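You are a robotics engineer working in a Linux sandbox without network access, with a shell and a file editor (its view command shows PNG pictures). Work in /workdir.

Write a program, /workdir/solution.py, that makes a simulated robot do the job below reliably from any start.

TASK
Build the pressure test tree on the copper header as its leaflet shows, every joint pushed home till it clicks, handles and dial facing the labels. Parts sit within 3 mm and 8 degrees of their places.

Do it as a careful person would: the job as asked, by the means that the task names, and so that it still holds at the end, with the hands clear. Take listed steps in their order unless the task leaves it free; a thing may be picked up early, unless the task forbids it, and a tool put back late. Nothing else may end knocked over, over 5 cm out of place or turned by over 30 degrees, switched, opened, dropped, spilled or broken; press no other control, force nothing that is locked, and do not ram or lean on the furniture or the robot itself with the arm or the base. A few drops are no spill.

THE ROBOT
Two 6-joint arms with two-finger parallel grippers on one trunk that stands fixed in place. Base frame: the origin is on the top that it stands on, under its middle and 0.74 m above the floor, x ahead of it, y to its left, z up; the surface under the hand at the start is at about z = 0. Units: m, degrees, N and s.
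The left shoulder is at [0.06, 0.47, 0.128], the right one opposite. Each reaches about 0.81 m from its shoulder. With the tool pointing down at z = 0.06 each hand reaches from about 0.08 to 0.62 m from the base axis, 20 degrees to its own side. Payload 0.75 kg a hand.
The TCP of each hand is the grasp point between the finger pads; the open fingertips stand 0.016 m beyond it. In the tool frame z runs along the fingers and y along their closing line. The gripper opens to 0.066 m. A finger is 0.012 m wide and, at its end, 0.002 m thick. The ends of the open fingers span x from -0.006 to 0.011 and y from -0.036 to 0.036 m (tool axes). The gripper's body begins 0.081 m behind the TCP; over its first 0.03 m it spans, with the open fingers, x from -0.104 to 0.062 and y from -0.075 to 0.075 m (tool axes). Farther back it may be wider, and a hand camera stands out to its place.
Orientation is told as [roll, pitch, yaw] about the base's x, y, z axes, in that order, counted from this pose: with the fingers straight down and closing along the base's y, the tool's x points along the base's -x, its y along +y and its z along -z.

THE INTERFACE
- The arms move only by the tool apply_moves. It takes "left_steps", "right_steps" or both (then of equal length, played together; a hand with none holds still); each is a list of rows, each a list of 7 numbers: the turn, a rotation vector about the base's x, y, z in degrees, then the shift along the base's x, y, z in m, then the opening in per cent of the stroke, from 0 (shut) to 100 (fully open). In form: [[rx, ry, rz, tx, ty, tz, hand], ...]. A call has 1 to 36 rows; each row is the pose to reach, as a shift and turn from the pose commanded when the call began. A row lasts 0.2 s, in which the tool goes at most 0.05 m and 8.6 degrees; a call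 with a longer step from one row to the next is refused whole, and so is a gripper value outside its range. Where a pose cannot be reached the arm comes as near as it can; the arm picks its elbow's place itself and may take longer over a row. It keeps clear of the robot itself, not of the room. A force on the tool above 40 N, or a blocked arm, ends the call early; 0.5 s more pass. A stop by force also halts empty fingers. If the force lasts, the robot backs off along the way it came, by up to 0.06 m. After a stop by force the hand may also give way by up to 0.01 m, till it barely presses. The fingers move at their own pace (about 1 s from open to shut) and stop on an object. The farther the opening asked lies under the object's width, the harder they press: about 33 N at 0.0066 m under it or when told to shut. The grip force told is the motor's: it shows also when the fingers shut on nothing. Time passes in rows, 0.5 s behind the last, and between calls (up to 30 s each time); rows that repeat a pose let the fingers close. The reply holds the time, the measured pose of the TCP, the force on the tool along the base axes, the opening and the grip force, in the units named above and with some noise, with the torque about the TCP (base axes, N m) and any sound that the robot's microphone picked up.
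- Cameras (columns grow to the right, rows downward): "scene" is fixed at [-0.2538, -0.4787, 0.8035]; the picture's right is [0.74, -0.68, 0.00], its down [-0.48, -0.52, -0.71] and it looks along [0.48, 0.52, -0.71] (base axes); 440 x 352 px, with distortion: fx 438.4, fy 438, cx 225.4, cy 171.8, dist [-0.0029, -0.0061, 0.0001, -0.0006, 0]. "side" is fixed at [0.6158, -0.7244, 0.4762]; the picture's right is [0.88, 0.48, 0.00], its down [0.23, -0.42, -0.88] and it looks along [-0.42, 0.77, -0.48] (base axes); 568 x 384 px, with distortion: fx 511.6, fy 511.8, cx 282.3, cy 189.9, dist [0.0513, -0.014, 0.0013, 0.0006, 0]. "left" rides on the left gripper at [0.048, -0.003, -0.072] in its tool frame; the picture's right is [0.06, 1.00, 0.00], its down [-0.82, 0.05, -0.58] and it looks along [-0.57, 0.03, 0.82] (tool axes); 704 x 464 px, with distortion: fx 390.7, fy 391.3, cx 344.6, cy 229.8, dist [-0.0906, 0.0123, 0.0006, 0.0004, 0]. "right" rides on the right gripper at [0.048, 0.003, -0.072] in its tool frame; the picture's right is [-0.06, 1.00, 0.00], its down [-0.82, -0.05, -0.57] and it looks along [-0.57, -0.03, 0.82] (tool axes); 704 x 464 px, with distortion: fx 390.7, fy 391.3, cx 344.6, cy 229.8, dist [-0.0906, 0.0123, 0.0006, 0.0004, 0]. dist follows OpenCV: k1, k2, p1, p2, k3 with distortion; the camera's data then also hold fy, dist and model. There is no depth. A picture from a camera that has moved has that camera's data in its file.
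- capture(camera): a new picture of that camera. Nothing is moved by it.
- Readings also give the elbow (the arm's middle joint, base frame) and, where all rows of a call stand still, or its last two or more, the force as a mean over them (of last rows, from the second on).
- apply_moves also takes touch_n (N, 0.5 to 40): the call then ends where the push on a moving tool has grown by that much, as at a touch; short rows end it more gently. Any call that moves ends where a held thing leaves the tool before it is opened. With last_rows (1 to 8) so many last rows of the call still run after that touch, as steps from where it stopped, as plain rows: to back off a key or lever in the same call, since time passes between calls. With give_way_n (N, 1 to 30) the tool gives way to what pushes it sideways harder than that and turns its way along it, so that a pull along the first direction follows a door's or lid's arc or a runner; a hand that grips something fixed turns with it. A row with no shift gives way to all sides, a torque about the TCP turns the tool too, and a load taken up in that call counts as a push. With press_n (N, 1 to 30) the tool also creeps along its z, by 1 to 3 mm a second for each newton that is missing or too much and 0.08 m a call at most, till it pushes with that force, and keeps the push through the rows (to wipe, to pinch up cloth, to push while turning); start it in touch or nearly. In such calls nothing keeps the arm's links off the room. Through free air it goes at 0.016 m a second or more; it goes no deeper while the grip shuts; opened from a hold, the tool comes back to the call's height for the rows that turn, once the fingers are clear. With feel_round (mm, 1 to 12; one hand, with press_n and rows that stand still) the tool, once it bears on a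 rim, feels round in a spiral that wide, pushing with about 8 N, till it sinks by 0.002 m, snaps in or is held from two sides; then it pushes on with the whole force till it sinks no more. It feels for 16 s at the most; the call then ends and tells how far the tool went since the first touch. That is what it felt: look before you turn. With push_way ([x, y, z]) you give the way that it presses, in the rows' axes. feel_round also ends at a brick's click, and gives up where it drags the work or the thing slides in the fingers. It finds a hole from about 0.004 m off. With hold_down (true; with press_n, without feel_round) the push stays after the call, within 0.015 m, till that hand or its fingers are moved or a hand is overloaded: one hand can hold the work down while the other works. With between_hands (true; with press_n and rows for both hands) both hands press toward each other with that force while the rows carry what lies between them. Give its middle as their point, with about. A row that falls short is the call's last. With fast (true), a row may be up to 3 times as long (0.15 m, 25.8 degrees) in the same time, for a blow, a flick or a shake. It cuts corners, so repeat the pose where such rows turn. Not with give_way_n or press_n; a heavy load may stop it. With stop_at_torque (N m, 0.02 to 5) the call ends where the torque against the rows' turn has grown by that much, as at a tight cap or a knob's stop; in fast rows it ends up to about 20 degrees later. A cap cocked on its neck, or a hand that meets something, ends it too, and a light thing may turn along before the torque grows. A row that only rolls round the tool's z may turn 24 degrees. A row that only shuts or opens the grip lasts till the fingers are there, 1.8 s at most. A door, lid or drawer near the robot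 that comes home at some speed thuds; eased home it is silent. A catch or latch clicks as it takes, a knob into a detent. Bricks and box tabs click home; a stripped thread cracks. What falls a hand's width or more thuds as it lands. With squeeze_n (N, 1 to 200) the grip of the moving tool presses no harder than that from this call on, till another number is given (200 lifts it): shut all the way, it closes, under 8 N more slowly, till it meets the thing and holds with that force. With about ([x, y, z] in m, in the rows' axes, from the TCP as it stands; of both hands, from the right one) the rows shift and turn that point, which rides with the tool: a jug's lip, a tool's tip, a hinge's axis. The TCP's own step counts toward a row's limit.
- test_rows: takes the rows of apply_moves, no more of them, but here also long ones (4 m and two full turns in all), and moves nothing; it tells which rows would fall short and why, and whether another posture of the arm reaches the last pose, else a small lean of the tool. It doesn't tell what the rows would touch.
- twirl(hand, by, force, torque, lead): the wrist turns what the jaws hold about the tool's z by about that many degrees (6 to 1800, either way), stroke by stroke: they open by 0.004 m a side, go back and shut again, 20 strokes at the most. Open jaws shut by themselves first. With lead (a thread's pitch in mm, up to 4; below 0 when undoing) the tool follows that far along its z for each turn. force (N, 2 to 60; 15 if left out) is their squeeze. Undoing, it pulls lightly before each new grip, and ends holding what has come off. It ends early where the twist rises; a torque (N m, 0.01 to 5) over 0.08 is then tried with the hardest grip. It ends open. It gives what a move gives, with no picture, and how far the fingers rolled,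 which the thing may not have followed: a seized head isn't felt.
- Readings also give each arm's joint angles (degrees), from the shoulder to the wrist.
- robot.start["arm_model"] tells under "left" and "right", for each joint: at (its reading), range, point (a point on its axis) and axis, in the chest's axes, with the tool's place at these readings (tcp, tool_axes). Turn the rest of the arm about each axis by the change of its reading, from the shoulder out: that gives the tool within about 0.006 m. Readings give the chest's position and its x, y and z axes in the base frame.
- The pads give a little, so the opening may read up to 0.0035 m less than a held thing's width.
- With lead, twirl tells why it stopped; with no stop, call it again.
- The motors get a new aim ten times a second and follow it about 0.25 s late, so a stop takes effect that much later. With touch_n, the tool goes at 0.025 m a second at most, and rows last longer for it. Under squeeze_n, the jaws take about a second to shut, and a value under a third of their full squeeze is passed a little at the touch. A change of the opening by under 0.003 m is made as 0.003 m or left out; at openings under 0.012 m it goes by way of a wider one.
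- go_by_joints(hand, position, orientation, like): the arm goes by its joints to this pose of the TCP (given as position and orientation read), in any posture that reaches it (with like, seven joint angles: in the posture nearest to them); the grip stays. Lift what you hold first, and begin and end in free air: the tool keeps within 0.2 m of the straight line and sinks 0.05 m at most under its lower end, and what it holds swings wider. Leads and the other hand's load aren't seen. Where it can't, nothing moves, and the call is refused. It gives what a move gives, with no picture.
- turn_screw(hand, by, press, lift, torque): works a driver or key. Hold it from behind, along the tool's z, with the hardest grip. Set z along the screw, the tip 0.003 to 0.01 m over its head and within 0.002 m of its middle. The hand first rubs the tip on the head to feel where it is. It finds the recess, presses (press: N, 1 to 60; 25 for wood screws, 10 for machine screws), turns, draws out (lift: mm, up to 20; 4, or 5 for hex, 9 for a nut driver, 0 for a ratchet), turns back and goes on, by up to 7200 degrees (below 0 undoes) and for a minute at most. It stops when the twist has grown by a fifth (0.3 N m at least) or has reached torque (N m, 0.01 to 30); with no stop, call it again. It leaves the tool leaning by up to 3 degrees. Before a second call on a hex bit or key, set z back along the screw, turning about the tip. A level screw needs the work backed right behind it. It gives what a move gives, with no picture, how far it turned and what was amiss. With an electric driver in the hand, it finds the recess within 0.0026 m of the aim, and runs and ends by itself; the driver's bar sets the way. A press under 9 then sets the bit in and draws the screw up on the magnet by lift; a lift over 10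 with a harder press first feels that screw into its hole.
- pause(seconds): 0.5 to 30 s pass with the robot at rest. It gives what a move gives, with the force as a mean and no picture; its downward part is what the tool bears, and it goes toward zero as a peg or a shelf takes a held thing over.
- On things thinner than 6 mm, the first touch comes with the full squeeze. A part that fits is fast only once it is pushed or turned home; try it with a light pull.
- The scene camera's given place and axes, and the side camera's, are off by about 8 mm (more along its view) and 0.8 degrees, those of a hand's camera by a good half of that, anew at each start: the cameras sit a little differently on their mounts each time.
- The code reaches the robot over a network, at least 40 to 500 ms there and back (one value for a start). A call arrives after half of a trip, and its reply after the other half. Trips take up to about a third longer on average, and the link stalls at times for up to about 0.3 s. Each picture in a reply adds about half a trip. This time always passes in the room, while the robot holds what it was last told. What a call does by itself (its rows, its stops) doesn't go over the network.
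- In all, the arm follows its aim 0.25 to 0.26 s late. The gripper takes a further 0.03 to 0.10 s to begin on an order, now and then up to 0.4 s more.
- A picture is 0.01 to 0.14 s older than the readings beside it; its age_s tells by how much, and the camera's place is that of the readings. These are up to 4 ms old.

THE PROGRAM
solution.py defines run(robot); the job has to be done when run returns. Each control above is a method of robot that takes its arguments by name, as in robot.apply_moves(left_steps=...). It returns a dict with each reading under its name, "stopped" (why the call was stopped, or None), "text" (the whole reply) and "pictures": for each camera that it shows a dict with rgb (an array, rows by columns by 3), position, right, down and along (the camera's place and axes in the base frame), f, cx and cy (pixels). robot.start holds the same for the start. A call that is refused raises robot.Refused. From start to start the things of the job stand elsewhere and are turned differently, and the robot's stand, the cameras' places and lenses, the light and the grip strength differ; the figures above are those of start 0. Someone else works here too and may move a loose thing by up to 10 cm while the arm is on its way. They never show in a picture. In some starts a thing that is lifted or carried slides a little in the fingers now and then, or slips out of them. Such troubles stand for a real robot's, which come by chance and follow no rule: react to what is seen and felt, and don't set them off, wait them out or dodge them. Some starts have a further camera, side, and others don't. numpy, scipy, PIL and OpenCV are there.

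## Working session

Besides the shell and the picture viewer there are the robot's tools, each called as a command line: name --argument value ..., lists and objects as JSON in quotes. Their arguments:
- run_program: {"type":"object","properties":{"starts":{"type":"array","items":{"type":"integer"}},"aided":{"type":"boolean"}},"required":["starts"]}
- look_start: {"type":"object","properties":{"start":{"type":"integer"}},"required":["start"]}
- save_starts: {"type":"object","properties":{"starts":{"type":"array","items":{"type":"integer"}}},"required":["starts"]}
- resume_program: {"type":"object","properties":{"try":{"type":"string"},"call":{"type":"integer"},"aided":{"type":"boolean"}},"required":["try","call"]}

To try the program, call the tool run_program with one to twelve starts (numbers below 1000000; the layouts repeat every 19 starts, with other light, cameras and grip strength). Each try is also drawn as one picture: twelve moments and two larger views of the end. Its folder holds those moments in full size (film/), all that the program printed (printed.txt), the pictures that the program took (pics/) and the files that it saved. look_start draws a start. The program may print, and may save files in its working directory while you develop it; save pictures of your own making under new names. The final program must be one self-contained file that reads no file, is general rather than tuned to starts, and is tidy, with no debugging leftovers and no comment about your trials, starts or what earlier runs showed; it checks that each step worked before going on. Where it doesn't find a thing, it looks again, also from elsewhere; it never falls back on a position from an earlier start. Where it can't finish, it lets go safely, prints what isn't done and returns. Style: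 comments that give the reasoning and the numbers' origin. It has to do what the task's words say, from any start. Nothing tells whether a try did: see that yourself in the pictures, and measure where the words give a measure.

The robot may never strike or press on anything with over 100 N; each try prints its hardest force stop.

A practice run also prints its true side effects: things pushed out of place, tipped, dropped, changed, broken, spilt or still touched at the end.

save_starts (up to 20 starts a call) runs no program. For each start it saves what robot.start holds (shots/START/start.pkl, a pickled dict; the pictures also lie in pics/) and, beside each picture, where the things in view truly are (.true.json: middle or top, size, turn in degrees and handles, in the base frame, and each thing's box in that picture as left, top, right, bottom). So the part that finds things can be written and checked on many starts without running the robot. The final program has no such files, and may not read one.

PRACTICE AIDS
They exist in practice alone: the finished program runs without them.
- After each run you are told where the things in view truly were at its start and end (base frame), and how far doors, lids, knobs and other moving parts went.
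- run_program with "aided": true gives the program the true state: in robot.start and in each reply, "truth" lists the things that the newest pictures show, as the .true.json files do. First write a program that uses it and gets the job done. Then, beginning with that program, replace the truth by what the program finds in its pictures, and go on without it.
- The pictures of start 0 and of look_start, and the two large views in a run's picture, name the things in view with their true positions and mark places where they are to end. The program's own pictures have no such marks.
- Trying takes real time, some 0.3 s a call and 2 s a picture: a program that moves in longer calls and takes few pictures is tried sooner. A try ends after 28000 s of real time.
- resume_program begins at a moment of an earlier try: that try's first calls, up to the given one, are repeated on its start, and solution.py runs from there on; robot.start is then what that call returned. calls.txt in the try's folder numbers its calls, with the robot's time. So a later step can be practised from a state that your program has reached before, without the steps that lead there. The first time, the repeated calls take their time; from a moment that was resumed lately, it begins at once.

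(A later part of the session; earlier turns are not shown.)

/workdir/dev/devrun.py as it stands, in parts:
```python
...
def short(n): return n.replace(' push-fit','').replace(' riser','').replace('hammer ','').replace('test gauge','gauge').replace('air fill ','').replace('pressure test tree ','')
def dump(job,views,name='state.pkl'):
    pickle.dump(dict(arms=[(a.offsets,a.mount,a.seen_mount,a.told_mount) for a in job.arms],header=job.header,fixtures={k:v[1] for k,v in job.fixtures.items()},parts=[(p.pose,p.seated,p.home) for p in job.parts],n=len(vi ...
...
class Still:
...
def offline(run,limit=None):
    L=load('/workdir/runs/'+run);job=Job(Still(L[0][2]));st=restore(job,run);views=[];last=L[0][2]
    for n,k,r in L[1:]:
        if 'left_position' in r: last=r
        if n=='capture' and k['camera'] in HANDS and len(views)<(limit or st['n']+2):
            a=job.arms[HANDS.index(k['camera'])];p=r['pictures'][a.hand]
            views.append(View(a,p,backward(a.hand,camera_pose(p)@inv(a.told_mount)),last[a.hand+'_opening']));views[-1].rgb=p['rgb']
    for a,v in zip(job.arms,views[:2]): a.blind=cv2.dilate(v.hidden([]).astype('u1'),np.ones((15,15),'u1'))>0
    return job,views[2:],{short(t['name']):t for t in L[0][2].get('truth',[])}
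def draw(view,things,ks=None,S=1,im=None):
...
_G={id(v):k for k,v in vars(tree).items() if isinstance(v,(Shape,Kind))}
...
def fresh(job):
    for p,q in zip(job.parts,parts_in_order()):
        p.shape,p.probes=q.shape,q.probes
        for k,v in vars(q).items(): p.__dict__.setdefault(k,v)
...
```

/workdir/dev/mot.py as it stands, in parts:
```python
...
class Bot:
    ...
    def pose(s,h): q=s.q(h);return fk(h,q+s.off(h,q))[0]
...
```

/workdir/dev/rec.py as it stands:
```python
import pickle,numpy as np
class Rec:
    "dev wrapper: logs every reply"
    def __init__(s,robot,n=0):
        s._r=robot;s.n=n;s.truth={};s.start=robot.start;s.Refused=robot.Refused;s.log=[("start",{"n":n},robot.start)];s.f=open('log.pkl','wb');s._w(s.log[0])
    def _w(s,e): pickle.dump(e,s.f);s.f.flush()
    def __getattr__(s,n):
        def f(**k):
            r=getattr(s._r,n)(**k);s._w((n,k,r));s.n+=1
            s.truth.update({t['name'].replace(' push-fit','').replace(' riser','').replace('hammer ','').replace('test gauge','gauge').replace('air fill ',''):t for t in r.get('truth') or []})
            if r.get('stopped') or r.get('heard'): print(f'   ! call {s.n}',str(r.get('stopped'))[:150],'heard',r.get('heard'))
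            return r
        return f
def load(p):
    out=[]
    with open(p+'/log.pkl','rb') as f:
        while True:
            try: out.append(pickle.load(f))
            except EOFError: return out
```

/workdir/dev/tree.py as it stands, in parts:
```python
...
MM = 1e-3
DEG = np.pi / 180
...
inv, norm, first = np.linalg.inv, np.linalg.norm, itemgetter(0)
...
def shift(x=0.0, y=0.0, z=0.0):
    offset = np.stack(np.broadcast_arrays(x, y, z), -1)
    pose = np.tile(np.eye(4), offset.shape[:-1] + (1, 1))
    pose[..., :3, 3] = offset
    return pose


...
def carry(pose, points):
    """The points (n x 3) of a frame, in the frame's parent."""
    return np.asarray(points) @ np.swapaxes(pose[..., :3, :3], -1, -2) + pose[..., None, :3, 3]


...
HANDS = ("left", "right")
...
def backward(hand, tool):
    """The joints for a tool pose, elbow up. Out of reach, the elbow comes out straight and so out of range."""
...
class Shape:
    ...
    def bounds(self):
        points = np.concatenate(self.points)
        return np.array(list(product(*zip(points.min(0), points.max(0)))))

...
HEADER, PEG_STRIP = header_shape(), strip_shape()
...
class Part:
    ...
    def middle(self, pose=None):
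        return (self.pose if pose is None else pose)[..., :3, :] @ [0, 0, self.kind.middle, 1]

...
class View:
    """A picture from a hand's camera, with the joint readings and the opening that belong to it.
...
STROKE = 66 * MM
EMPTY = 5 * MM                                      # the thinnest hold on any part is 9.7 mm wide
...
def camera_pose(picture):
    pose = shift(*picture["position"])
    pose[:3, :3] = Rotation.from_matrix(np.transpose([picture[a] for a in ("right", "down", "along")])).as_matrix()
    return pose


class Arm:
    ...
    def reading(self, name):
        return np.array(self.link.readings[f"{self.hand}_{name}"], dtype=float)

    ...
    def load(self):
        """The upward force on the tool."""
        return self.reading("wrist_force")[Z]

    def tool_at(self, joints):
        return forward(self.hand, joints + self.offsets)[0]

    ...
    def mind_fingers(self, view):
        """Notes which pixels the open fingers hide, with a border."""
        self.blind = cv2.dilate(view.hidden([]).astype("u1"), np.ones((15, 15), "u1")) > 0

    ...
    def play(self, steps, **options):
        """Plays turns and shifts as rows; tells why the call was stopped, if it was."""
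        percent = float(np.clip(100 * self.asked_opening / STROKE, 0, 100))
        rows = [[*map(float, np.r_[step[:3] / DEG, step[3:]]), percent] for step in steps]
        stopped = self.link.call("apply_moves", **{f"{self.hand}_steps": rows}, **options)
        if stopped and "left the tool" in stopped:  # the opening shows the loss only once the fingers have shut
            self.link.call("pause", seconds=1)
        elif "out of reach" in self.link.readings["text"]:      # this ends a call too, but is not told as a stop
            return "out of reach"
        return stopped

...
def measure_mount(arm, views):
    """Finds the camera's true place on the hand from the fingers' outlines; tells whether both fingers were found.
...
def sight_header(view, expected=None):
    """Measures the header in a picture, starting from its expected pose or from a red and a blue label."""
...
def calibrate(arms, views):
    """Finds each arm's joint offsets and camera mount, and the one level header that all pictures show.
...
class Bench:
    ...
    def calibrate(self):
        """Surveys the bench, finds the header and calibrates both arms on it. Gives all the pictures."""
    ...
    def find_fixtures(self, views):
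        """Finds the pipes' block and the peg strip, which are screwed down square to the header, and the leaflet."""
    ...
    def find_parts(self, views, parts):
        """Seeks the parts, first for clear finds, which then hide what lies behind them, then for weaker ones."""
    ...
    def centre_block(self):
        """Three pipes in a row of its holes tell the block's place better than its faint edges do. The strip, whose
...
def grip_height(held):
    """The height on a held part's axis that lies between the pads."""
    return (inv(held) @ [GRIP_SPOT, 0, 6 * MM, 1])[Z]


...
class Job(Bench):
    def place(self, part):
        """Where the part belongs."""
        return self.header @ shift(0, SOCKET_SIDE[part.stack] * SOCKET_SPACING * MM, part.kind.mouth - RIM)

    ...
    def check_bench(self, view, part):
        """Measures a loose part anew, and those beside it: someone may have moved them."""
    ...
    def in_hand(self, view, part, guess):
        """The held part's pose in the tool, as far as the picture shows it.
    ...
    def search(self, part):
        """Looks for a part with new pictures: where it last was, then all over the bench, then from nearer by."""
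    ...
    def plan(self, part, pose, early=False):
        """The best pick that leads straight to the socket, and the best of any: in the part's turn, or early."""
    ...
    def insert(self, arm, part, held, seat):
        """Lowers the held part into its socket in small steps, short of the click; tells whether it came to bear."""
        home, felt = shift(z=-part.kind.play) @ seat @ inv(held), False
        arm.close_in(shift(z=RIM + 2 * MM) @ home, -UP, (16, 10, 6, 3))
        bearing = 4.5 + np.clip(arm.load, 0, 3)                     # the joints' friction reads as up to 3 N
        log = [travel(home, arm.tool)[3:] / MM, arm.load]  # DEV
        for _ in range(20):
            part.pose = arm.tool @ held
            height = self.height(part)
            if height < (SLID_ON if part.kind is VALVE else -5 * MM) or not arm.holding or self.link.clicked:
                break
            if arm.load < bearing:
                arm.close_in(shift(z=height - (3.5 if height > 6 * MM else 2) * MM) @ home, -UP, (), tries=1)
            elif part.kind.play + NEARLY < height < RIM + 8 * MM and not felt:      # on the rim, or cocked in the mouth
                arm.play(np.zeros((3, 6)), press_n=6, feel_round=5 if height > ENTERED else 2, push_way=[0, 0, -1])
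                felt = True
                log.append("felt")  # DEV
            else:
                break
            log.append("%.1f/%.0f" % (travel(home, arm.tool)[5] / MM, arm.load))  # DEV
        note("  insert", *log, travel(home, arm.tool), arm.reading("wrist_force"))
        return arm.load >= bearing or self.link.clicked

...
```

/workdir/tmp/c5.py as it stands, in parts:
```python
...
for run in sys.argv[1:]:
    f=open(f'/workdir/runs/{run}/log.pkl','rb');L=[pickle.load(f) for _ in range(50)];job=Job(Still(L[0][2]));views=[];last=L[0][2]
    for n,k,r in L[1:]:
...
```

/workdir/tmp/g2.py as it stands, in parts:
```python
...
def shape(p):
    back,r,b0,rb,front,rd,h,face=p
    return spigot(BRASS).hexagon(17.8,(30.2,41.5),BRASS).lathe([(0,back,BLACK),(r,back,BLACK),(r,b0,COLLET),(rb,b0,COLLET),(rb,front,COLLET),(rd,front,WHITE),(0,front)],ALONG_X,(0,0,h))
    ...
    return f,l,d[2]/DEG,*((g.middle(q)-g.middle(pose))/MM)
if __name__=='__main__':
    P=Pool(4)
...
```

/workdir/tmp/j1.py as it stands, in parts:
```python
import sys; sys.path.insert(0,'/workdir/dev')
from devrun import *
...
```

```bash
cd /workdir; for s in 116 134 112; do echo "#### $s"; grep -n "== \|insert\|in hand\|^pick\|laid\|spots\|left the" runs/033_start$s/log.txt | awk '/== bring red valve/{exit} {print}' | cut -c1-250; done
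```

```text
#### 116
1:== prepared: call 107 t=204 cpu=62
3:== bring red pipe: call 107 t=204 cpu=72
4:pick red pipe left 0.24 [-0.0 -0.0 58.2] 45.00 [48.2 29.6 92.0 54.7 56.2 -102.5]
21:  in hand [-1.5 -0.3 1.4 -0.8 2.9 -1.0] 0.81
22:  in hand [0.6 1.2 -0.6 0.5 -0.2 -0.2] 0.80
24:  insert [-0.1 0.6 22.0] 0.00 21.2/8 felt 12.0/2 11.2/0 9.2/2 7.6/4 6.8/8 [0.0 -0.1 -0.0 1.3 -0.9 6.8] [0.6 -4.6 8.4]
29:== search red pipe: call 152 t=312 cpu=74
35:== press red pipe: call 164 t=351 cpu=76
43:== bring blue pipe: call 180 t=374 cpu=77
44:pick blue pipe left 0.15 [0.0 -0.0 58.2] 45.00 [85.4 21.4 106.5 -58.9 44.6 104.7]
58:  in hand [0.2 -2.9 -0.2 -1.0 0.9 -0.6] 0.64
59:  in hand [0.8 0.0 -0.7 -0.6 -0.2 0.8] 0.77
60:  insert [-0.2 -0.8 23.7] 0.80 20.1/0 17.0/2 13.7/2 11.1/2 8.0/2 4.6/3 3.4/4 1.0/3 0.9/6 [-0.1 -0.1 -0.1 0.2 -0.2 0.9] [-0.4 0.3 5.8]
64:== press blue pipe: call 226 t=430 cpu=79
72:== bring white pipe: call 243 t=454 cpu=79
73:pick white pipe left 0.15 [0.0 0.0 58.2] 45.00 [71.3 48.1 58.0 -42.7 84.0 106.2]
89:  in hand [-0.8 1.3 0.9 0.4 1.5 -3.1] 0.32
90:  in hand [0.8 -0.6 -0.8 1.1 -0.4 -0.5] 0.57
92:  insert [1.1 0.2 22.7] 1.10 22.1/11 felt 5.8/-1 4.9/1 3.5/1 1.9/3 1.1/7 [-0.2 -0.3 -0.6 -1.0 -1.8 1.1] [0.2 -9.1 7.1]
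96:== press white pipe: call 290 t=523 cpu=81
#### 134
1:== prepared: call 87 t=183 cpu=42
3:== bring red pipe: call 87 t=183 cpu=54
4:pick red pipe left 0.19 [-0.0 -0.0 58.2] 45.00 [56.1 46.6 62.0 45.2 63.0 -90.1]
22:  in hand [-0.7 1.3 0.7 2.1 1.1 -1.6] 0.82
23:  in hand [-0.2 -0.1 0.2 0.0 0.2 -0.1] 0.76
24:  insert [0.9 -0.7 23.7] 0.60 20.1/1 19.3/4 15.4/2 11.7/2 8.0/2 4.0/3 2.3/2 1.4/6 [-0.1 0.2 -0.2 -0.7 -0.8 1.4] [-0.7 -0.7 6.1]
28:== press red pipe: call 134 t=278 cpu=56
36:== bring blue pipe: call 150 t=301 cpu=56
37:pick blue pipe left 0.15 [0.0 -0.0 58.2] 45.00 [85.0 34.9 84.2 -56.3 42.0 82.4]
52:  in hand [-1.2 1.0 1.1 0.0 1.5 0.2] 0.78
53:  in hand [0.0 1.4 -0.1 0.4 -0.0 -0.5] 0.73
55:  insert [-1.6 0.2 21.4] 0.40 19.5/2 18.9/7 felt 0.8/3 1.0/2 0.8/5 [-0.1 -0.6 -0.2 1.7 -0.1 0.8] [0.9 0.9 5.1]
59:== press blue pipe: call 193 t=360 cpu=58
67:== bring white pipe: call 209 t=383 cpu=58
68:pick white pipe right 0.15 [0.0 0.0 58.2] 45.00 [40.6 16.3 114.9 70.0 29.2 -94.8]
82:  in hand [-0.4 0.8 0.5 -0.4 1.2 0.4] 0.56
83:  in hand [0.5 1.1 -0.5 0.5 -0.2 -0.4] 0.59
85:  insert [0.3 -0.6 23.3] 1.50 21.5/1 20.0/7 felt 0.5/2 0.4/2 0.5/0 0.5/2 0.4/4 0.5/6 0.3/9 [0.5 0.3 -0.3 -0.6 0.8 0.3] [-4.8 -7.6 8.7]
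89:== press white pipe: call 255 t=449 cpu=60
#### 112
1:== prepared: call 85 t=184 cpu=42
3:== bring red pipe: call 85 t=184 cpu=52
4:pick red pipe left 0.24 [-0.0 -0.0 58.2] 45.00 [55.2 43.8 65.8 49.5 58.3 -85.5]
23:  in hand [-1.9 -0.2 1.9 -0.4 3.1 -0.4] 0.80
24:  in hand [0.1 -0.0 -0.1 -0.0 -0.0 0.3] 0.78
26:  insert [-1.3 -0.6 22.8] -0.20 20.3/3 19.3/6 felt 1.1/2 1.1/2 1.2/1 1.0/4 [-0.6 -0.2 -0.3 0.6 -2.3 1.0] [0.2 -2.9 4.5]
30:== press red pipe: call 130 t=288 cpu=54
38:== bring blue pipe: call 148 t=316 cpu=54
39:pick blue pipe right 0.15 [-0.0 0.0 58.2] 45.00 [52.3 7.1 131.0 81.5 31.0 -116.9]
52:  in hand [-0.5 1.6 0.4 1.4 1.3 -2.3] 0.81
53:  in hand [0.3 0.1 -0.3 0.1 -0.1 -0.3] 0.79
54:  insert [0.3 -0.4 22.4] 1.70 22.4/0 21.9/2 22.0/5 21.9/7 felt 21.3/5 21.0/10 [0.5 0.1 0.1 1.1 2.1 21.0] [0.9 4.3 10.4]
61:  in hand [1.1 -1.3 -1.1 -1.8 -1.4 0.1] 0.78
63:  insert [-0.8 0.1 21.8] 3.00 21.6/4 21.7/6 21.7/10 felt 1.7/2 2.0/-0 1.5/2 1.5/1 1.5/3 1.4/5 1.4/6 1.4/10 [0.3 0.2 0.2 -1.6 1.7 1.4] [-4.4 -5.7 10.0]
67:== press blue pipe: call 216 t=433 cpu=57
75:== bring white pipe: call 234 t=464 cpu=57
76:pick white pipe left 0.15 [-0.0 -0.0 58.2] 45.00 [53.6 40.8 71.6 46.7 37.6 -65.8]
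92:  in hand [-0.6 -0.5 0.6 -1.1 1.4 0.4] 0.57
93:  in hand [0.4 0.1 -0.4 -0.0 -0.3 0.2] 0.18
95:  insert [0.9 -1.2 24.0] -0.50 19.4/6 felt 1.3/3 2.0/-0 1.2/-1 1.1/-0 1.1/1 1.1/3 0.9/4 0.9/9 [-0.6 0.2 0.2 0.1 -1.9 0.9] [5.0 -9.0 9.2]
99:== press white pipe: call 283 t=536 cpu=59
```

```bash
cd /workdir; cat > dev/cleanrun.py <<'EOF'
"rebuild views and calibration of a clean (unlogged) run from its pics"
import sys,os,json,glob,pickle,cv2
sys.path.insert(0,'/workdir/dev')
from devrun import *
import tree
def pic(run,name):
    p=json.load(open(f'/workdir/runs/{run}/pics/{name}.json'));p['rgb']=cv2.imread(f'/workdir/runs/{run}/pics/{name}.png')[:,:,::-1].copy();return p
def names(run): return [os.path.basename(f)[:-4] for f in sorted(glob.glob(f'/workdir/runs/{run}/pics/*.png'),key=lambda f:int(os.path.basename(f).split('_')[0]))if not os.path.basename(f).startswith('000')]
def view(job,run,name,opening=STROKE,close=False):
    a=job.arms[HANDS.index(name.split('_')[1])];p=pic(run,name)
    v=View(a,p,backward(a.hand,camera_pose(p)@inv(a.told_mount)),opening,close);v.rgb=p['rgb'];v.call=name;return v
class _PP(pickle.Pickler):
    def persistent_id(s,o): return devrun._G.get(id(o)) or ('robot' if isinstance(o,Still) else None)
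import devrun
def rebuild(run,upto,start):
    f=f'/workdir/tmp/job_{run}.pkl'
    if os.path.exists(f):
        class U(pickle.Unpickler):
            def persistent_load(s,k): return None if k=='robot' else getattr(tree,k)
        job=U(open(f,'rb')).load();fresh(job);return job
    job=Job(Still(start));N=[n for n in names(run) if int(n.split('_')[0])<upto]
    views=[view(job,run,n) for n in N]
    for a,v in zip(job.arms,views[:2]): a.mind_fingers(v)
    views=views[2:]
    print([measure_mount(a,[v for v in views if v.arm is a][:9][-6:]) for a in job.arms])
    for v in views: sight_header(v)
    for _ in range(2):
        h,g=calibrate(job.arms,views)
        for v in views: sight_header(v,h)
    job.header,g=calibrate(job.arms,views);job.fixtures['header'],job.doubt=(HEADER,job.header),0
    print('header',job.header[:2,3]/MM,[sum(v.arm is a for v in g) for a in job.arms])
    job.find_fixtures(views);job.find_parts(views,job.parts);job.centre_block()
    _PP(open(f,'wb')).dump(job);return job
def first_reply(run):
    with open(f'/workdir/runs/{run}/log.pkl','rb') as f: return pickle.load(f)[2]
EOF
cat > tmp/c1.py <<'EOF'
import sys;sys.path.insert(0,'/workdir/dev')
from cleanrun import *
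run='032_start116';job=rebuild(run,132,first_reply('033_start116'));p=job.parts[0]
for lo,hi in ((262,276),(277,291)):
    vs=[view(job,run,n) for n in names(run) if lo<int(n[:3])<hi]
    p.pose=None;job.find_parts(vs,[p])
    if p.pose is None: print('none');continue
    print(p.middle()/MM,p.pose[:3,Z],carry(p.pose,p.shape.skin)[:,Z].min()/MM,[k and k.cost for k in job.plan(p,p.pose)])
    for dz in (.5,1,2): print(dz,[k and k.cost for k in job.plan(p,shift(z=dz*MM)@p.pose)])
EOF
export OMP_NUM_THREADS=1 OPENBLAS_NUM_THREADS=1; time python tmp/c1.py
```

```text
[np.True_, np.True_]
header [298.85 205.51] [14, 20]
[408.83 283.49   5.58] [-0.01  1.   -0.01] -2.5705420807690906 [None, None]
0.5 [None, None]
1 [None, None]
2 [np.float64(1.8998193266946173), np.float64(1.3552795499996235)]
[408.78 283.05   5.31] [-0.    1.    0.01] -2.7223038406908353 [None, None]
0.5 [None, None]
1 [None, None]
2 [np.float64(1.9452106352886491), np.float64(1.3946582411452373)]
real	1m9.390s
user	1m6.140s
sys	0m2.094s
```

```bash
cd /workdir; grep -H "^header" runs/033*/log.txt runs/030*/log.txt | cut -c1-70; cat > tmp/c2.py <<'EOF'
import sys;sys.path.insert(0,'/workdir/dev')
from cleanrun import *
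run='032_start116';job=rebuild(run,132,first_reply('033_start116'))
j2,_,tr=at('033_start116',107,to=107)
T={short(t['name']):t for t in first_reply('033_start116')['truth']}
for j in job,j2:
    print('header',j.header[:2,3]/MM,np.arctan2(j.header[1,0],j.header[0,0])/DEG)
    for a in j.arms: print(a.hand,a.offsets/DEG,'mount-seen',gap(a.seen_mount,a.mount)/np.repeat([DEG,MM],3),'seen-told',gap(a.told_mount,a.seen_mount)/np.repeat([DEG,MM],3))
    for p in j.parts:
        if p.pose is not None and p.name in T: print('  ',p.name,carry(p.pose,p.shape.bounds).mean(0)/MM-np.array(T[p.name]['centre'])*1000)
EOF
python tmp/c2.py
```

```text
runs/033_start112/log.txt:header [296.97 103.12] missing []
runs/033_start116/log.txt:header [298.92 205.38] missing []
runs/033_start134/log.txt:header [301.82  97.48] missing []
runs/030_start10/log.txt:header [296.67   0.09] missing []
runs/030_start11/log.txt:header [294.65  54.11] missing []
runs/030_start12/log.txt:header [300.74   1.65] missing []
runs/030_start13/log.txt:header [297.33 104.23] missing []
runs/030_start14/log.txt:header [299.58 -54.05] missing []
runs/030_start15/log.txt:header [301.38  -2.72] missing []
runs/030_start16/log.txt:header [297.88 -53.72] missing []
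runs/030_start17/log.txt:header [297.63 102.66] missing []
runs/030_start2/log.txt:header [298.8  203.38] missing []
runs/030_start25/log.txt:header [301.82  53.35] missing []
runs/030_start5/log.txt:header [302.33  -3.52] missing []
runs/030_start9/log.txt:header [299.71  98.48] missing []
header [298.85 205.51] 0.6037621050227429
left [ 0.06  0.17  0.23 -1.86  0.49 -0.71] mount-seen [-0.13 -0.22 -0.14  2.23  0.35  0.22] seen-told [ 0.17 -0.1   0.29 -5.35  1.46 -7.36]
right [-0.02  0.08 -0.51  2.23 -1.5   1.71] mount-seen [-0.24 -0.01  0.01  1.39  0.71 -0.2 ] seen-told [ 0.36 -0.5   0.1   0.8  -1.33  0.57]
   red pipe [ 0.4   5.24 -2.11]
   blue pipe [ 1.42  5.04 -0.61]
   white pipe [ 2.15  4.9  -0.54]
   red valve [-4.44  5.09 -0.47]
   blue valve [-1.58  3.75  0.94]
   white valve [-1.88  4.28 -0.45]
   arrestor [2.2  8.04 2.16]
   gauge [-0.81  4.5  -0.74]
   nipple [ 0.72  6.94 -1.51]
header [298.92 205.38] 0.6293890197847338
left [ 0.06  0.2   0.19 -1.84  0.5  -0.67] mount-seen [-0.13 -0.18 -0.11  1.95  0.29  0.24] seen-told [ 0.17 -0.1   0.29 -5.35  1.47 -7.36]
right [-0.02 -0.03 -0.37  2.2  -1.56  1.68] mount-seen [-0.17  0.01  0.03  1.47  0.69  0.19] seen-told [ 0.37 -0.51  0.1   0.81 -1.33  0.57]
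   red pipe [ 0.37  4.87 -2.28]
   blue pipe [ 0.69  3.84 -0.15]
   white pipe [ 1.25  5.64 -0.71]
   red valve [-3.98  5.33 -1.29]
   blue valve [-1.91  3.49  0.56]
   white valve [-1.83  4.35  0.01]
   arrestor [2.79 8.43 0.63]
   gauge [-0.76  3.98 -1.36]
   nipple [ 0.26  6.84 -0.33]
```

```bash
cd /workdir; cat > tmp/c3.py <<'EOF'
import sys;sys.path.insert(0,'/workdir/dev')
from cleanrun import *
run='032_start116';job=rebuild(run,132,first_reply('033_start116'));p=job.parts[0];a=job.arms[0]
v=view(job,run,'134_left',STROKE,True);job.check_bench(v,p);print(p.pose[:3,3]/MM,p.pose[:3,Z])
v=view(job,run,'138_left',31*MM,True);job.check_bench(v,p);print(p.pose[:3,3]/MM,p.pose[:3,Z])
tool=a.tool_at(v.joints)@shift(z=30*MM);held=inv(tool)@p.pose
held=shift(y=-carry(held, [[0, 0, grip_height(held)]])[0, Y]) @ held
ims=[]
for n in (159,161,179,181,197):
    v=view(job,run,f'{n}_left',14.2*MM,True);held=job.in_hand(v,p,held);P=a.tool_at(v.joints)@held
    print(n,'held z',held[:3,Z],np.arctan2(held[0,2],-held[2,2])/DEG,'grip h',grip_height(held)/MM,'tip-place',(P-job.place(p))[:3,3]/MM,'axis',P[:3,Z]/DEG)
    ims.append(draw(v,[(p.shape,P)],S=1.5)[0:520,330:750])
cv2.imwrite('tmp/m.png',np.vstack([np.hstack(ims[:3]),np.hstack(ims[3:]+[ims[0]*0])]))
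EOF
python tmp/c3.py
```

```text
  sight blue pipe [-0.0 -0.0 -0.0 -0.2 0.0 0.4] 0.91 75 0.80
  sight white pipe [-0.0 0.4 -0.0 -1.4 0.1 -0.4] 0.90 79 0.84
  sight red pipe [-0.3 -0.4 0.0 -0.1 -1.8 0.8] 0.91 99 0.87
[289.86  11.6   -1.35] [ 0. -0.  1.]
  sight red pipe [-0.5 0.4 0.0 -0.9 -0.4 0.4] 0.89 101 0.86
[288.99  11.23  -0.97] [0.01 0.01 1.  ]
  in hand [-2.2 0.3 2.1 -1.0 3.6 -3.4] 0.72
159 held z [-0.7  -0.05 -0.71] -44.324544600719854 grip h 50.22548625965151 tip-place [  -6.66 -278.44    0.9 ] axis [-1.74  1.23 57.26]
  in hand [0.7 2.9 -0.8 1.0 -0.3 0.2] 0.78
161 held z [-0.73 -0.03 -0.68] -47.23211938669488 grip h 51.10467975540893 tip-place [ 0.59 -1.31 66.18] axis [-3.56 -0.62 57.18]
  in hand [-0.2 5.0 0.0 3.0 0.4 -5.9] 0.75
179 held z [-0.79 -0.03 -0.61] -52.25526933722115 grip h 49.674948148848856 tip-place [-2.87  0.73 50.14] axis [-4.9  -2.61 57.03]
  in hand [-0.1 5.3 -0.1 2.1 0.1 -3.2] 0.74
181 held z [-0.84 -0.03 -0.54] -57.589611753454214 grip h 49.74160617073923 tip-place [ 2.51  4.46 52.16] axis [-6.06 -3.9  56.84]
  in hand [0.4 -0.1 -0.6 -2.7 -0.7 2.1] 0.54
197 held z [-0.84 -0.02 -0.54] -57.488394453007075 grip h 48.54231177493814 tip-place [-7.55 -2.15 49.01] axis [-1.96  0.14 57.26]
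```

View /workdir/tmp/m.png

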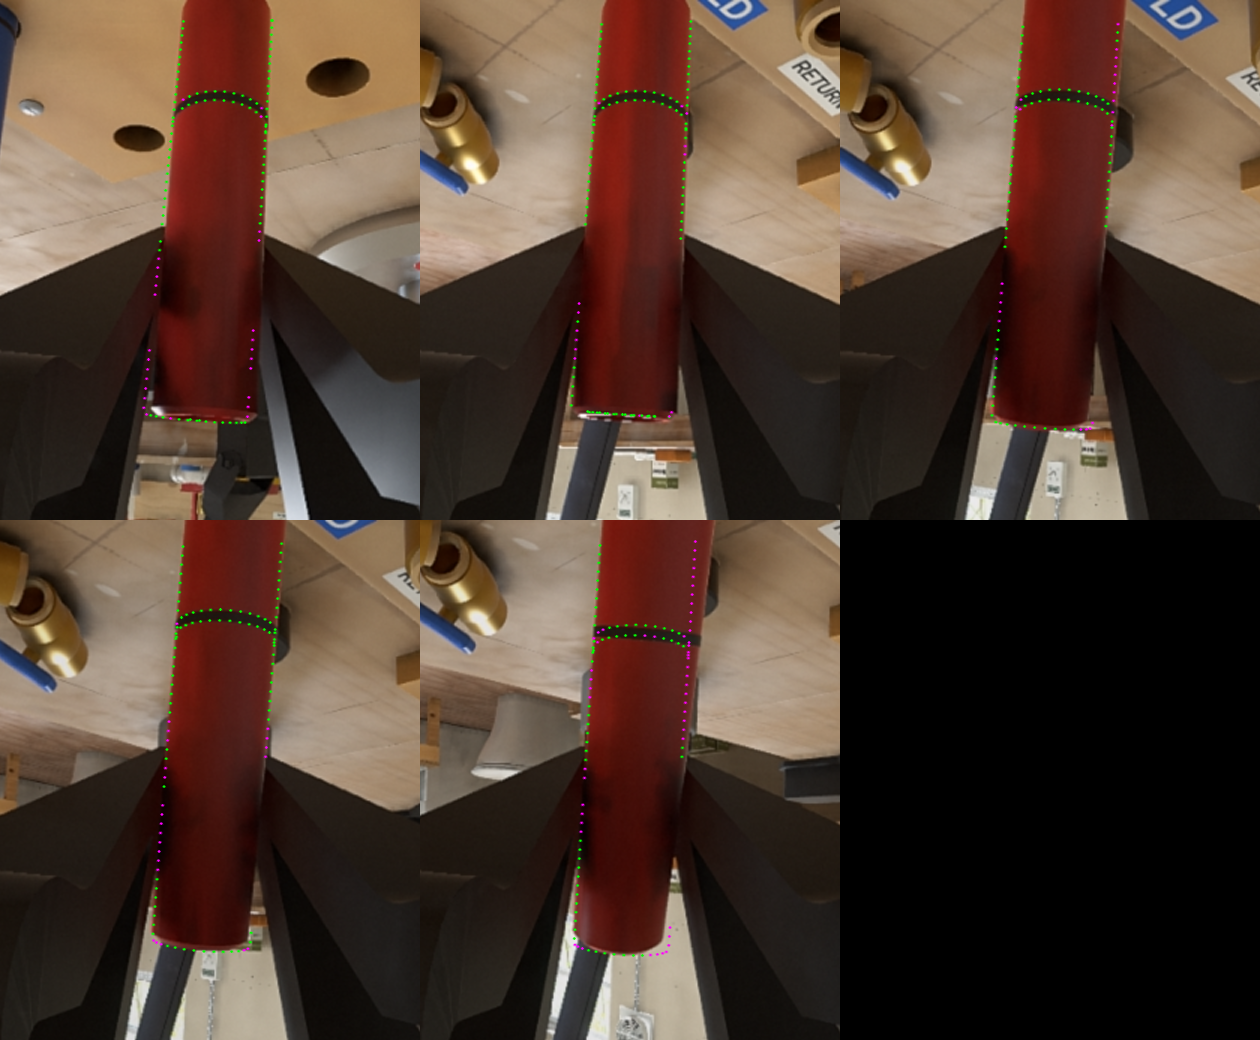

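```bash
cd /workdir; cat > tmp/mk_hand.py <<'EOF'
"dataset of in-hand pictures: tmp/hand/RUN.pkl"
import sys,os,re,glob,io,contextlib;sys.path.insert(0,'/workdir/dev')
from devrun import *
import devrun
os.makedirs('tmp/hand',exist_ok=True)
for d in sorted(glob.glob(sys.argv[1])):
    run=os.path.basename(d)
    if not os.path.exists(d+'/log.pkl') or os.path.exists(f'tmp/hand/{run}.pkl'): continue
    L=load(d);txt=open(d+'/log.txt').read();blocks=re.findall(r'== (\w+) ?(.*): call (\d+)',txt);out=[]
    for (op,name,n),(_,_,n2) in zip(blocks,blocks[1:]):
        if op!='bring': continue
        n,n2=int(n),int(n2)
        class U(pickle.Unpickler):
            def persistent_load(s,k): return None if k=='robot' else getattr(tree,k)
        job=U(open(f'{d}/ck_{n}.pkl','rb')).load();fresh(job);p=[q for q in job.parts if q.name==name][0]
        last=[r for _,_,r in L[:n+1] if 'left_position' in r][-1];held=None;pics=[];asked={};trace=[]
        for i in range(n+1,n2+1):
            c,k,r=L[i]
            if 'left_position' in r: last=r;job.link.readings=r
            if c=='apply_moves':
                h=[h for h in HANDS if h+'_steps' in k][0];a=job.arms[HANDS.index(h)];op_=k[h+'_steps'][-1][6]
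                if op_==0 and held is None and p.pose is not None and a.opening>EMPTY:
                    held=inv(a.tool)@p.pose;held=shift(y=-carry(held,[[0,0,grip_height(held)]])[0,Y])@held;arm=a
                if held is not None and a is arm:
                    if op_>0: break
                    trace.append((i,a.tool,a.reading('wrist_force'),'feel_round' in k,r['text'] if 'feel_round' in k else ''))
            if c=='capture':
                a=job.arms[HANDS.index(k['camera'])];pic=r['pictures'][a.hand];j=backward(a.hand,camera_pose(pic)@inv(a.told_mount));o=last[a.hand+'_opening']
                if held is None:
                    if p.pose is not None:
                        with contextlib.redirect_stdout(io.StringIO()): job.check_bench(View(a,pic,j,o,True),p)
                elif o>EMPTY: pics.append((i,pic,j,o,{short(t['name']):t for t in r.get('truth') or []}.get(name)))
        if pics: out.append(dict(run=run,n=n,name=name,hand=arm.hand,held=held,pics=pics,trace=trace,pose=p.pose))
    pickle.dump(out,open(f'tmp/hand/{run}.pkl','wb'));print(run,len(out),flush=True)
EOF
export OMP_NUM_THREADS=1 OPENBLAS_NUM_THREADS=1; time python tmp/mk_hand.py 'runs/03[03]_*'; python - <<'EOF'
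import pickle
D=pickle.load(open('/workdir/tmp/hand/033_start116.pkl','rb'))
for e in D[:3]:
    print(e['name'],[p[4] for p in e['pics']][:2]);print([t[4] for t in e['trace'] if t[3]])
EOF
```

```text
030_start10 9
030_start11 12
030_start12 12
030_start13 11
030_start14 11
030_start15 9
030_start16 11
030_start17 13
030_start2 12
030_start25 10
030_start5 10
030_start9 13
033_start112 14
033_start116 12
033_start134 10
red pipe [{'name': 'red riser pipe', 'centre': [0.289, 0.008, 0.081], 'size': [0.016, 0.016, 0.072], 'yaw': -90.0, 'tilt': 1, 'foot_top_z': [0.044, 0.117]}, {'name': 'red riser pipe', 'centre': [0.3, 0.285, 0.15], 'size': [0.016, 0.016, 0.072], 'yaw': -105.0, 'tilt': 1, 'foot_top_z': [0.114, 0.186]}]
["time_s: 298.3\nleft_position: [0.2966, 0.2761, 0.1188]\nleft_orientation: [0.9, -47.2, -134.9]\nleft_wrist_force: [0.0, -0.1, 1.8]\nleft_mean force: [0.05, -0.36, 6.7]\nleft_wrist_torque: [0.09, -0.01, -0.03]\nleft_opening: 0.0144\nleft_grip_force: 33.2\nleft_joint angles: [14.5, 7.4, 0.0, 115.6, 40.0, 86.0, -133.6]\nleft_elbow: [0.155, 0.4451, 0.418]\nright_position: [0.2632, -0.4746, 0.2765]\nright_orientation: [-1.9, 3.8, 1.4]\nright_wrist_force: [-0.9, 0.4, 0.0]\nright_mean force: [0.21, 0.05, 0.0]\nright_wrist_torque: [0.03, 0.01, 0.01]\nright_opening: 0.0659\nright_grip_force: 0.1\nright_joint angles: [0.6, -26.2, 0.0, 106.2, -2.0, 103.8, -1.3]\nright_elbow: [-0.019, -0.471, 0.4239]\nleft joints allow a turn about the tool's z of: [40.0, -300.0]\nthe left tool went since the first touch: [-0.0037, -0.0083, -0.0093]\nchest position: [-0.0, 0.0001, 0.1281]\nchest axes: [[1.0, 0.0, 0.0], [0.0, 1.0, 0.0], [0.0, 0.0, 1.0]]\nstopped in row 3 (left hand): it sank and bears again, or is held from two sides; the commanded pose is now the measured one"]
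blue pipe [{'name': 'blue riser pipe', 'centre': [0.22, 0.007, 0.084], 'size': [0.016, 0.016, 0.072], 'yaw': -90.0, 'tilt': 2, 'foot_top_z': [0.047, 0.12]}, {'name': 'blue riser pipe', 'centre': [0.301, 0.197, 0.147], 'size': [0.016, 0.016, 0.072], 'yaw': -49.0, 'tilt': 4, 'foot_top_z': [0.11, 0.183]}]
[]
white pipe [{'name': 'white riser pipe', 'centre': [0.36, 0.008, 0.085], 'size': [0.016, 0.016, 0.072], 'yaw': -90.0, 'tilt': 1, 'foot_top_z': [0.049, 0.121]}, {'name': 'white riser pipe', 'centre': [0.301, 0.114, 0.151], 'size': [0.016, 0.016, 0.072], 'yaw': -60.0, 'tilt': 5, 'foot_top_z': [0.115, 0.188]}]
["time_s: 513.2\nleft_position: [0.2954, 0.1157, 0.1069]\nleft_orientation: [0.6, -43.7, 56.2]\nleft_wrist_force: [0.0, 1.6, -0.7]\nleft_mean force: [0.88, -1.04, 6.4]\nleft_wrist_torque: [0.05, -0.03, 0.05]\nleft_opening: 0.0141\nleft_grip_force: 32.9\nleft_joint angles: [71.2, 32.8, 0.0, 75.9, -33.4, 100.0, 130.3]\nleft_elbow: [0.1288, 0.269, 0.348]\nright_position: [0.2631, -0.4747, 0.2766]\nright_orientation: [-1.9, 3.8, 1.5]\nright_wrist_force: [0.1, -0.3, -0.7]\nright_mean force: [-0.09, 0.01, -0.06]\nright_wrist_torque: [-0.02, 0.0, 0.0]\nright_opening: 0.0659\nright_grip_force: 0.1\nright_joint angles: [0.6, -26.3, 0.0, 106.2, -2.0, 103.8, -1.4]\nright_elbow: [-0.0189, -0.471, 0.423]\nleft joints allow a turn about the tool's z of: [300.0, -40.0]\nthe left tool went since the first touch: [-0.0034, -0.0036, -0.0162]\nchest position: [-0.0, 0.0001, 0.1281]\nchest axes: [[1.0, 0.0, 0.0], [0.0, 1.0, 0.0], [0.0, 0.0, 1.0]]\nstopped in row 3 (left hand): it sank and bears again, or is held from two sides; the commanded pose is now the measured one"]
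real	0m31.395s
user	0m28.062s
sys	0m1.796s
```

```bash
cd /workdir; cat > tmp/h1.py <<'EOF'
"benchmark of in-hand fits"
import sys,os,re,glob;sys.path.insert(0,'/workdir/dev')
from devrun import *
tree.note=lambda *a:None
def cases(pat):
    for f in sorted(glob.glob('/workdir/tmp/hand/*.pkl')):
        for e in pickle.load(open(f,'rb')):
            if not re.search(pat,e['name']): continue
            class U(pickle.Unpickler):
                def persistent_load(s,k): return None if k=='robot' else getattr(tree,k)
            job=U(open(f"/workdir/runs/{e['run']}/ck_{e['n']}.pkl",'rb')).load();fresh(job)
            e['job']=job;e['part']=[q for q in job.parts if q.name==e['name']][0];e['arm']=job.arms[HANDS.index(e['hand'])]
            e['to_true']=shift(.3,round(job.header[1,3]/.05)*.05)@inv(job.header)
            yield e
def errs(e,held,j,t):
    "centre error in the tool's swing direction / closing direction / up, tilt error"
    T=e['to_true']@e['arm'].tool_at(j);P=T@held;p=e['part']
    b=p.shape.bounds.mean(0);c=carry(P,[b])[0]-t['centre']
    y=T[:3,Y];x=np.cross(y,P[:3,Z]);return np.r_[c@x/MM,c@y/MM,c@P[:3,Z]/MM,np.arccos(P[Z,Z])/DEG-t['tilt']]
def swing(h): return np.arctan2(h[0,2],-h[2,2])/DEG
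def bench(pat,methods,verbose=False,npics=2):
    R={k:[] for k in methods}
    for e in cases(pat):
        if len(e['pics'])<2 or not e['pics'][1][4] or e['pics'][1][4]['tilt']>12: continue
        line=f"{e['run'][4:]:9s}{e['name']:11s} sw {swing(e['held']):6.1f} tilt {e['pics'][1][4]['tilt']}"
        for k,m in methods.items():
            h=e['held'];hs=[]
            for i,pic,j,o,t in e['pics'][:npics]: h=m(e,h,pic,j,o);hs.append(h)
            r=np.r_[errs(e,h,j,t),swing(h)-swing(e['held']),np.arcsin(h[1,2])/DEG,swing(hs[1])-swing(hs[0]),np.arcsin(hs[1][1,2])/DEG-np.arcsin(hs[0][1,2])/DEG];R[k].append(r)
            line+=' | '+' '.join(f'{x:4.1f}' for x in r[:6])
        if verbose: print(line)
    print('            centre: swing-dir, y, axis; tilt err; dswing; ytilt; repeat swing, ytilt')
    for k,r in R.items():
        r=np.array(r);print(f'{k:10s}',len(r),'mean',r.mean(0).round(2),'\n              sd  ',r.std(0).round(2))
    return R
prior=lambda e,h,pic,j,o:h
cur=lambda e,h,pic,j,o:e['job'].in_hand(View(e['arm'],pic,j,o,True),e['part'],h)
full=lambda e,h,pic,j,o:e['job'].in_hand(View(e['arm'],pic,j,o,False),e['part'],h)
if __name__=='__main__': bench('pipe',dict(prior=prior,cur=cur,full=full),True)
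EOF
time python tmp/h1.py
```

```text
start10  red pipe    sw  -44.7 tilt 3 |  2.0 -0.8 -0.2  0.7  0.0  0.3 |  1.4  0.1 -0.2 -2.2 -3.9 -0.1 |  1.1  0.2 -0.1 -1.8 -2.9  0.1
start10  blue pipe   sw  -44.5 tilt 3 |  1.3 -0.8 -0.5  0.9  0.0  0.0 |  1.8  0.2 -0.3 -1.2 -1.5 -1.3 |  1.9  0.2 -0.3 -0.7 -0.8 -1.3
start10  white pipe  sw  -44.6 tilt 2 |  0.2 -0.7 -0.2  0.4  0.0  0.3 |  0.7  0.3 -0.1 -0.4 -0.4 -0.4 |  0.8  0.3 -0.3 -0.0 -0.1 -0.2
start11  red pipe    sw  -44.0 tilt 1 |  0.8 -0.9 -1.0  1.9  0.0  0.4 |  1.9  0.5 -0.8  0.2 -3.6 -0.5 |  1.7  0.5 -0.7 -0.3 -2.6 -0.3
start11  blue pipe   sw  -44.5 tilt 3 |  0.9 -0.9 -1.9  0.6  0.0  0.3 |  1.7  0.1 -1.2 -0.6 -0.9 -0.5 |  1.7  0.1 -1.1 -0.7 -1.1 -0.6
start11  white pipe  sw  -44.1 tilt 2 | -1.1 -0.4 -0.5  0.2  0.0  0.8 | -0.3  0.6 -0.6 -0.8 -1.6 -0.6 | -0.8  0.6 -0.3 -0.1 -0.5 -0.6
start12  red pipe    sw  -45.5 tilt 2 |  1.1 -1.3 -2.4  0.6  0.0  0.5 |  0.6  0.0 -0.8 -0.8 -0.5 -0.9 |  0.7  0.1 -0.8 -0.7 -1.0 -0.5
start12  blue pipe   sw  -45.4 tilt 3 | -1.1 -1.5 -0.8  0.1  0.0 -0.1 |  1.3 -0.2 -0.3 -0.3 -0.3  0.6 |  1.3 -0.2 -0.3 -0.2 -0.2  0.5
start12  white pipe  sw  -44.5 tilt 3 | -0.2 -0.8 -1.2  0.6  0.0 -0.4 |  0.7  0.5 -0.0 -1.2 -2.6 -1.4 |  0.7  0.5 -0.0 -1.1 -2.3 -1.3
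start13  red pipe    sw  -29.9 tilt 1 | -0.2 -1.4 -2.6  0.7  0.0  0.0 |  0.7 -0.6 -1.0  0.8  0.2  0.0 |  0.9 -0.7 -1.0  0.9  0.2  0.1
start13  blue pipe   sw  -44.6 tilt 1 |  1.5  0.1 -1.6  0.9  0.0  0.1 |  0.7  0.0 -0.3 -0.2 -1.1  0.8 |  0.6 -0.0 -0.2  0.1 -1.6  0.7
start13  white pipe  sw  -44.6 tilt 2 |  0.4 -0.9 -2.7  1.4  0.0  0.7 |  1.9 -0.5 -1.1  0.4 -0.6  1.7 |  2.1 -0.4 -1.2 -0.3 -1.2  2.0
start14  red pipe    sw  -45.3 tilt 1 |  1.5  0.3 -0.6  0.2  0.0 -0.1 |  0.9  0.0 -0.3  0.6  0.3  0.4 |  0.8  0.0 -0.4  0.5  0.2  0.4
start14  blue pipe   sw  -44.4 tilt 1 |  1.5  0.0 -0.1 -0.6  0.0 -0.0 |  0.9 -0.2 -0.7  0.7 -2.0 -0.4 |  0.8 -0.1 -0.6  0.4 -1.7 -0.4
start14  white pipe  sw  -45.7 tilt 1 |  0.1 -0.9 -0.2  0.2  0.0 -0.4 |  1.0 -1.1 -0.4 -0.2  0.8 -0.8 |  1.1 -1.1 -0.4 -0.3  0.5 -0.9
start15  red pipe    sw  -45.0 tilt 2 |  1.5  0.0 -0.3 -1.0  0.0  0.3 |  0.9 -0.4 -0.3 -1.1 -0.8  0.8 |  0.9 -0.4 -0.2 -0.9 -1.5  0.8
start15  blue pipe   sw  -44.3 tilt 5 |  2.3  1.5 -1.5  0.5  0.0 -0.2 |  1.6  0.7 -0.6 -1.6 -2.0 -0.9 |  1.5  0.7 -0.7 -1.1 -1.5 -1.0
start15  white pipe  sw  -44.7 tilt 2 |  1.9  0.4 -0.0 -0.9  0.0 -0.1 |  1.2  0.0 -0.5  1.1 -1.9  0.9 |  1.4 -0.0 -0.6  0.6 -1.3  0.7
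start16  red pipe    sw  -44.3 tilt 2 |  1.4  1.0 -2.3  1.0  0.0 -0.1 |  1.2  0.9 -1.1 -0.4 -1.2 -0.9 |  1.2  0.9 -1.2 -0.3 -1.1 -0.9
start16  blue pipe   sw  -44.5 tilt 2 |  1.9  1.1 -1.7 -0.4  0.0 -0.4 |  1.4  0.9 -0.7 -0.1  0.1 -1.1 |  1.3  1.0 -0.5 -0.9 -0.7 -1.0
start16  white pipe  sw  -44.7 tilt 2 | -0.1  0.6  0.4 -0.6  0.0 -0.1 |  0.4  0.8 -12.6 -0.7 -0.6 -0.8 |  0.5  0.4  0.6 -0.5 -1.5 -1.2
start17  red pipe    sw  -30.0 tilt 1 |  0.5 -1.6 -2.7 -0.1  0.0 -0.4 |  0.6 -0.8 -0.7  0.1  0.5  1.4 |  1.4 -0.7 -0.9  0.0 -0.1  1.5
start17  blue pipe   sw  -44.3 tilt 3 | -0.5 -1.0 -1.8 -0.7  0.0 -0.1 |  0.9  0.1 -0.9 -0.0  0.8  0.0 |  0.8  0.2 -0.8  0.1  0.9 -0.0
start17  white pipe  sw  -44.7 tilt 1 | -1.4 -1.2 -1.7 -0.6  0.0  0.8 |  0.8 -0.5 -0.9  2.1  2.6 -0.3 |  0.7 -0.2 -0.6 -0.1 -1.1  1.4
start17  white pipe  sw  -75.5 tilt 0 |  0.5  0.4 -2.8  0.4  0.0 -0.4 |  0.4  0.8 -0.4  0.2  0.2 -0.4 |  1.7  0.7 -0.6  0.5 -0.0 -0.0
start2   red pipe    sw  -28.7 tilt 2 |  3.7  1.4 -2.8  0.8  0.0 -0.4 |  0.4 -0.1 -1.3 -0.3  0.9  1.0 |  0.2 -0.1 -1.2 -0.4  0.5  0.9
start2   blue pipe   sw  -45.1 tilt 4 |  1.7  0.9 -1.1  0.4  0.0  0.4 |  1.9  0.1 -0.0 -1.8 -1.6 -1.2 |  1.8  0.1 -0.2 -0.3  0.0 -1.2
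start2   white pipe  sw  -45.0 tilt 3 |  0.7  1.2 -0.1  0.6  0.0  0.8 | -1.1 -0.0  1.3 -0.7 -0.4  2.5 | -1.7  0.0  1.4 -0.7 -0.5  2.2
start25  red pipe    sw  -44.6 tilt 2 |  3.3 -1.0 -0.7  1.7  0.0 -0.8 |  1.8  0.1 -0.4 -0.1 -1.2 -2.3 |  1.6  0.1 -0.4  0.6 -0.4 -2.2
start25  blue pipe   sw  -44.2 tilt 3 | -0.7 -0.6  0.0  0.9  0.0 -0.5 |  0.0 -0.7  0.0 -0.3 -0.9 -1.3 | -0.2 -0.6  0.1 -0.3 -0.9 -1.2
start25  white pipe  sw  -44.6 tilt 3 | -0.2 -0.9 -0.3 -0.5  0.0 -0.5 |  1.0 -0.2 -0.4 -0.8 -0.9 -0.4 |  0.5 -0.1 -0.0 -0.8 -1.4 -0.2
start5   red pipe    sw  -45.2 tilt 1 | -1.7  0.9 -2.0  0.5  0.0  0.9 |  1.7 -0.1  0.0 -0.1  0.7  0.8 |  1.5 -0.1  0.1 -0.1  0.9  1.0
start5   blue pipe   sw  -44.7 tilt 3 |  1.0  2.0 -2.1  0.1  0.0  0.3 |  0.6  0.9 -0.5 -0.3 -0.1  2.9 |  0.7  0.9 -0.5 -0.4 -0.2  2.8
start5   white pipe  sw  -44.6 tilt 3 | -2.7  0.8 -0.1 -0.2  0.0  0.1 |  1.1 -0.2 -0.1 -2.2  1.9  0.6 |  1.6 -0.4 -0.0  0.6 -0.8  0.8
start9   red pipe    sw  -44.0 tilt 3 | -0.2 -0.3 -1.7  0.2  0.0 -0.3 |  0.3  1.1 -0.2 -0.9 -1.7 -0.8 |  0.3  1.1 -0.2 -0.8 -1.3 -0.6
start9   red pipe    sw  -76.3 tilt 1 |  1.1 -0.5 -1.1  0.7  0.0 -0.6 |  1.7 -0.2  0.2  1.7 -1.0 -0.5 |  1.7 -0.3  0.2  1.3 -0.6 -0.3
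start9   blue pipe   sw  -45.2 tilt 3 | -0.4 -0.8 -2.9 -1.3  0.0  0.5 |  2.0  0.1 -1.6 -0.2  0.7  1.3 |  1.8  0.3 -1.3  0.5 -1.5  2.2
start9   white pipe  sw  -45.1 tilt 2 | -1.1 -1.0 -1.2 -0.3  0.0 -0.1 |  0.3 -0.0 -0.0  0.6  0.7 -1.7 |  0.3  0.2  0.1 -0.8 -0.6 -1.2
start112 red pipe    sw  -44.7 tilt 2 | -0.1 -1.7 -0.5 -1.0  0.0 -0.4 |  0.0 -0.2 -0.1  0.0  0.1 -2.9 | -0.1 -0.2 -0.1 -0.1  0.0 -2.8
start112 blue pipe   sw  -44.7 tilt 2 |  3.2  0.3 -0.7  1.1  0.0 -1.1 |  1.4  1.4  0.1 -0.2 -1.7 -1.4 |  1.4  1.5 -0.0  0.2 -1.2 -1.2
start112 white pipe  sw  -44.7 tilt 2 | -0.0 -1.2 -1.0 -0.1  0.0  0.1 |  0.7 -0.3 -0.5  0.5  0.5 -0.7 |  0.5 -0.1 -0.3 -0.4 -0.4 -0.2
start116 red pipe    sw  -44.3 tilt 1 |  0.8 -1.6 -2.2 -0.5  0.0  0.1 |  0.8  0.4 -1.1  0.1 -0.9 -1.1 |  0.3  0.4 -0.8 -0.1 -0.4 -0.9
start116 blue pipe   sw  -44.2 tilt 4 | -0.2 -1.9 -2.6 -1.4  0.0  0.3 | -0.7 -0.5 -1.6 -1.0  2.8  1.6 |  0.7 -0.4 -1.2  1.2 -2.2  1.7
start116 white pipe  sw  -44.5 tilt 5 |  1.7 -2.0 -1.6 -1.2  0.0  1.7 | -0.9 -0.5  4.1 11.4 15.1  0.1 | -0.7 -0.5  0.9 -0.3 -0.9  2.8
start134 red pipe    sw  -45.2 tilt 4 |  4.1 -0.8  0.5 -1.3  0.0  0.4 |  2.2 -0.3  0.2 -1.1 -1.2 -0.8 |  2.1 -0.3  0.3 -0.9 -1.0 -0.8
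start134 blue pipe   sw  -44.4 tilt 2 | -0.6 -1.0  0.1  2.2  0.0 -0.8 |  0.4 -0.5 -0.1 -0.1 -2.4 -2.3 |  0.2 -0.5 -0.1 -0.1 -1.8 -2.3
start134 white pipe  sw  -44.9 tilt 3 | -0.1 -1.7 -0.8 -0.4  0.0 -0.2 |  1.1 -0.7 -0.8 -1.3 -2.0 -0.2 |  1.4 -0.6 -0.9 -1.1 -2.1  0.0
            centre: swing-dir, y, axis; tilt err; dswing; ytilt; repeat swing, ytilt
prior      47 mean [ 0.64 -0.4  -1.19  0.15  0.    0.03  0.    0.  ] 
              sd   [1.39 1.01 0.97 0.84 0.   0.51 0.   0.  ]
cur        47 mean [ 0.89  0.04 -0.63 -0.06 -0.27 -0.24 -0.09  0.08] 
              sd   [0.75 0.54 1.95 1.9  2.65 1.18 0.93 0.45]
full       47 mean [ 0.91  0.06 -0.37 -0.22 -0.84 -0.06  0.2   0.08] 
              sd   [0.77 0.52 0.53 0.63 0.86 1.28 0.89 0.41]
real	0m58.317s
user	0m57.622s
sys	0m0.438s
```

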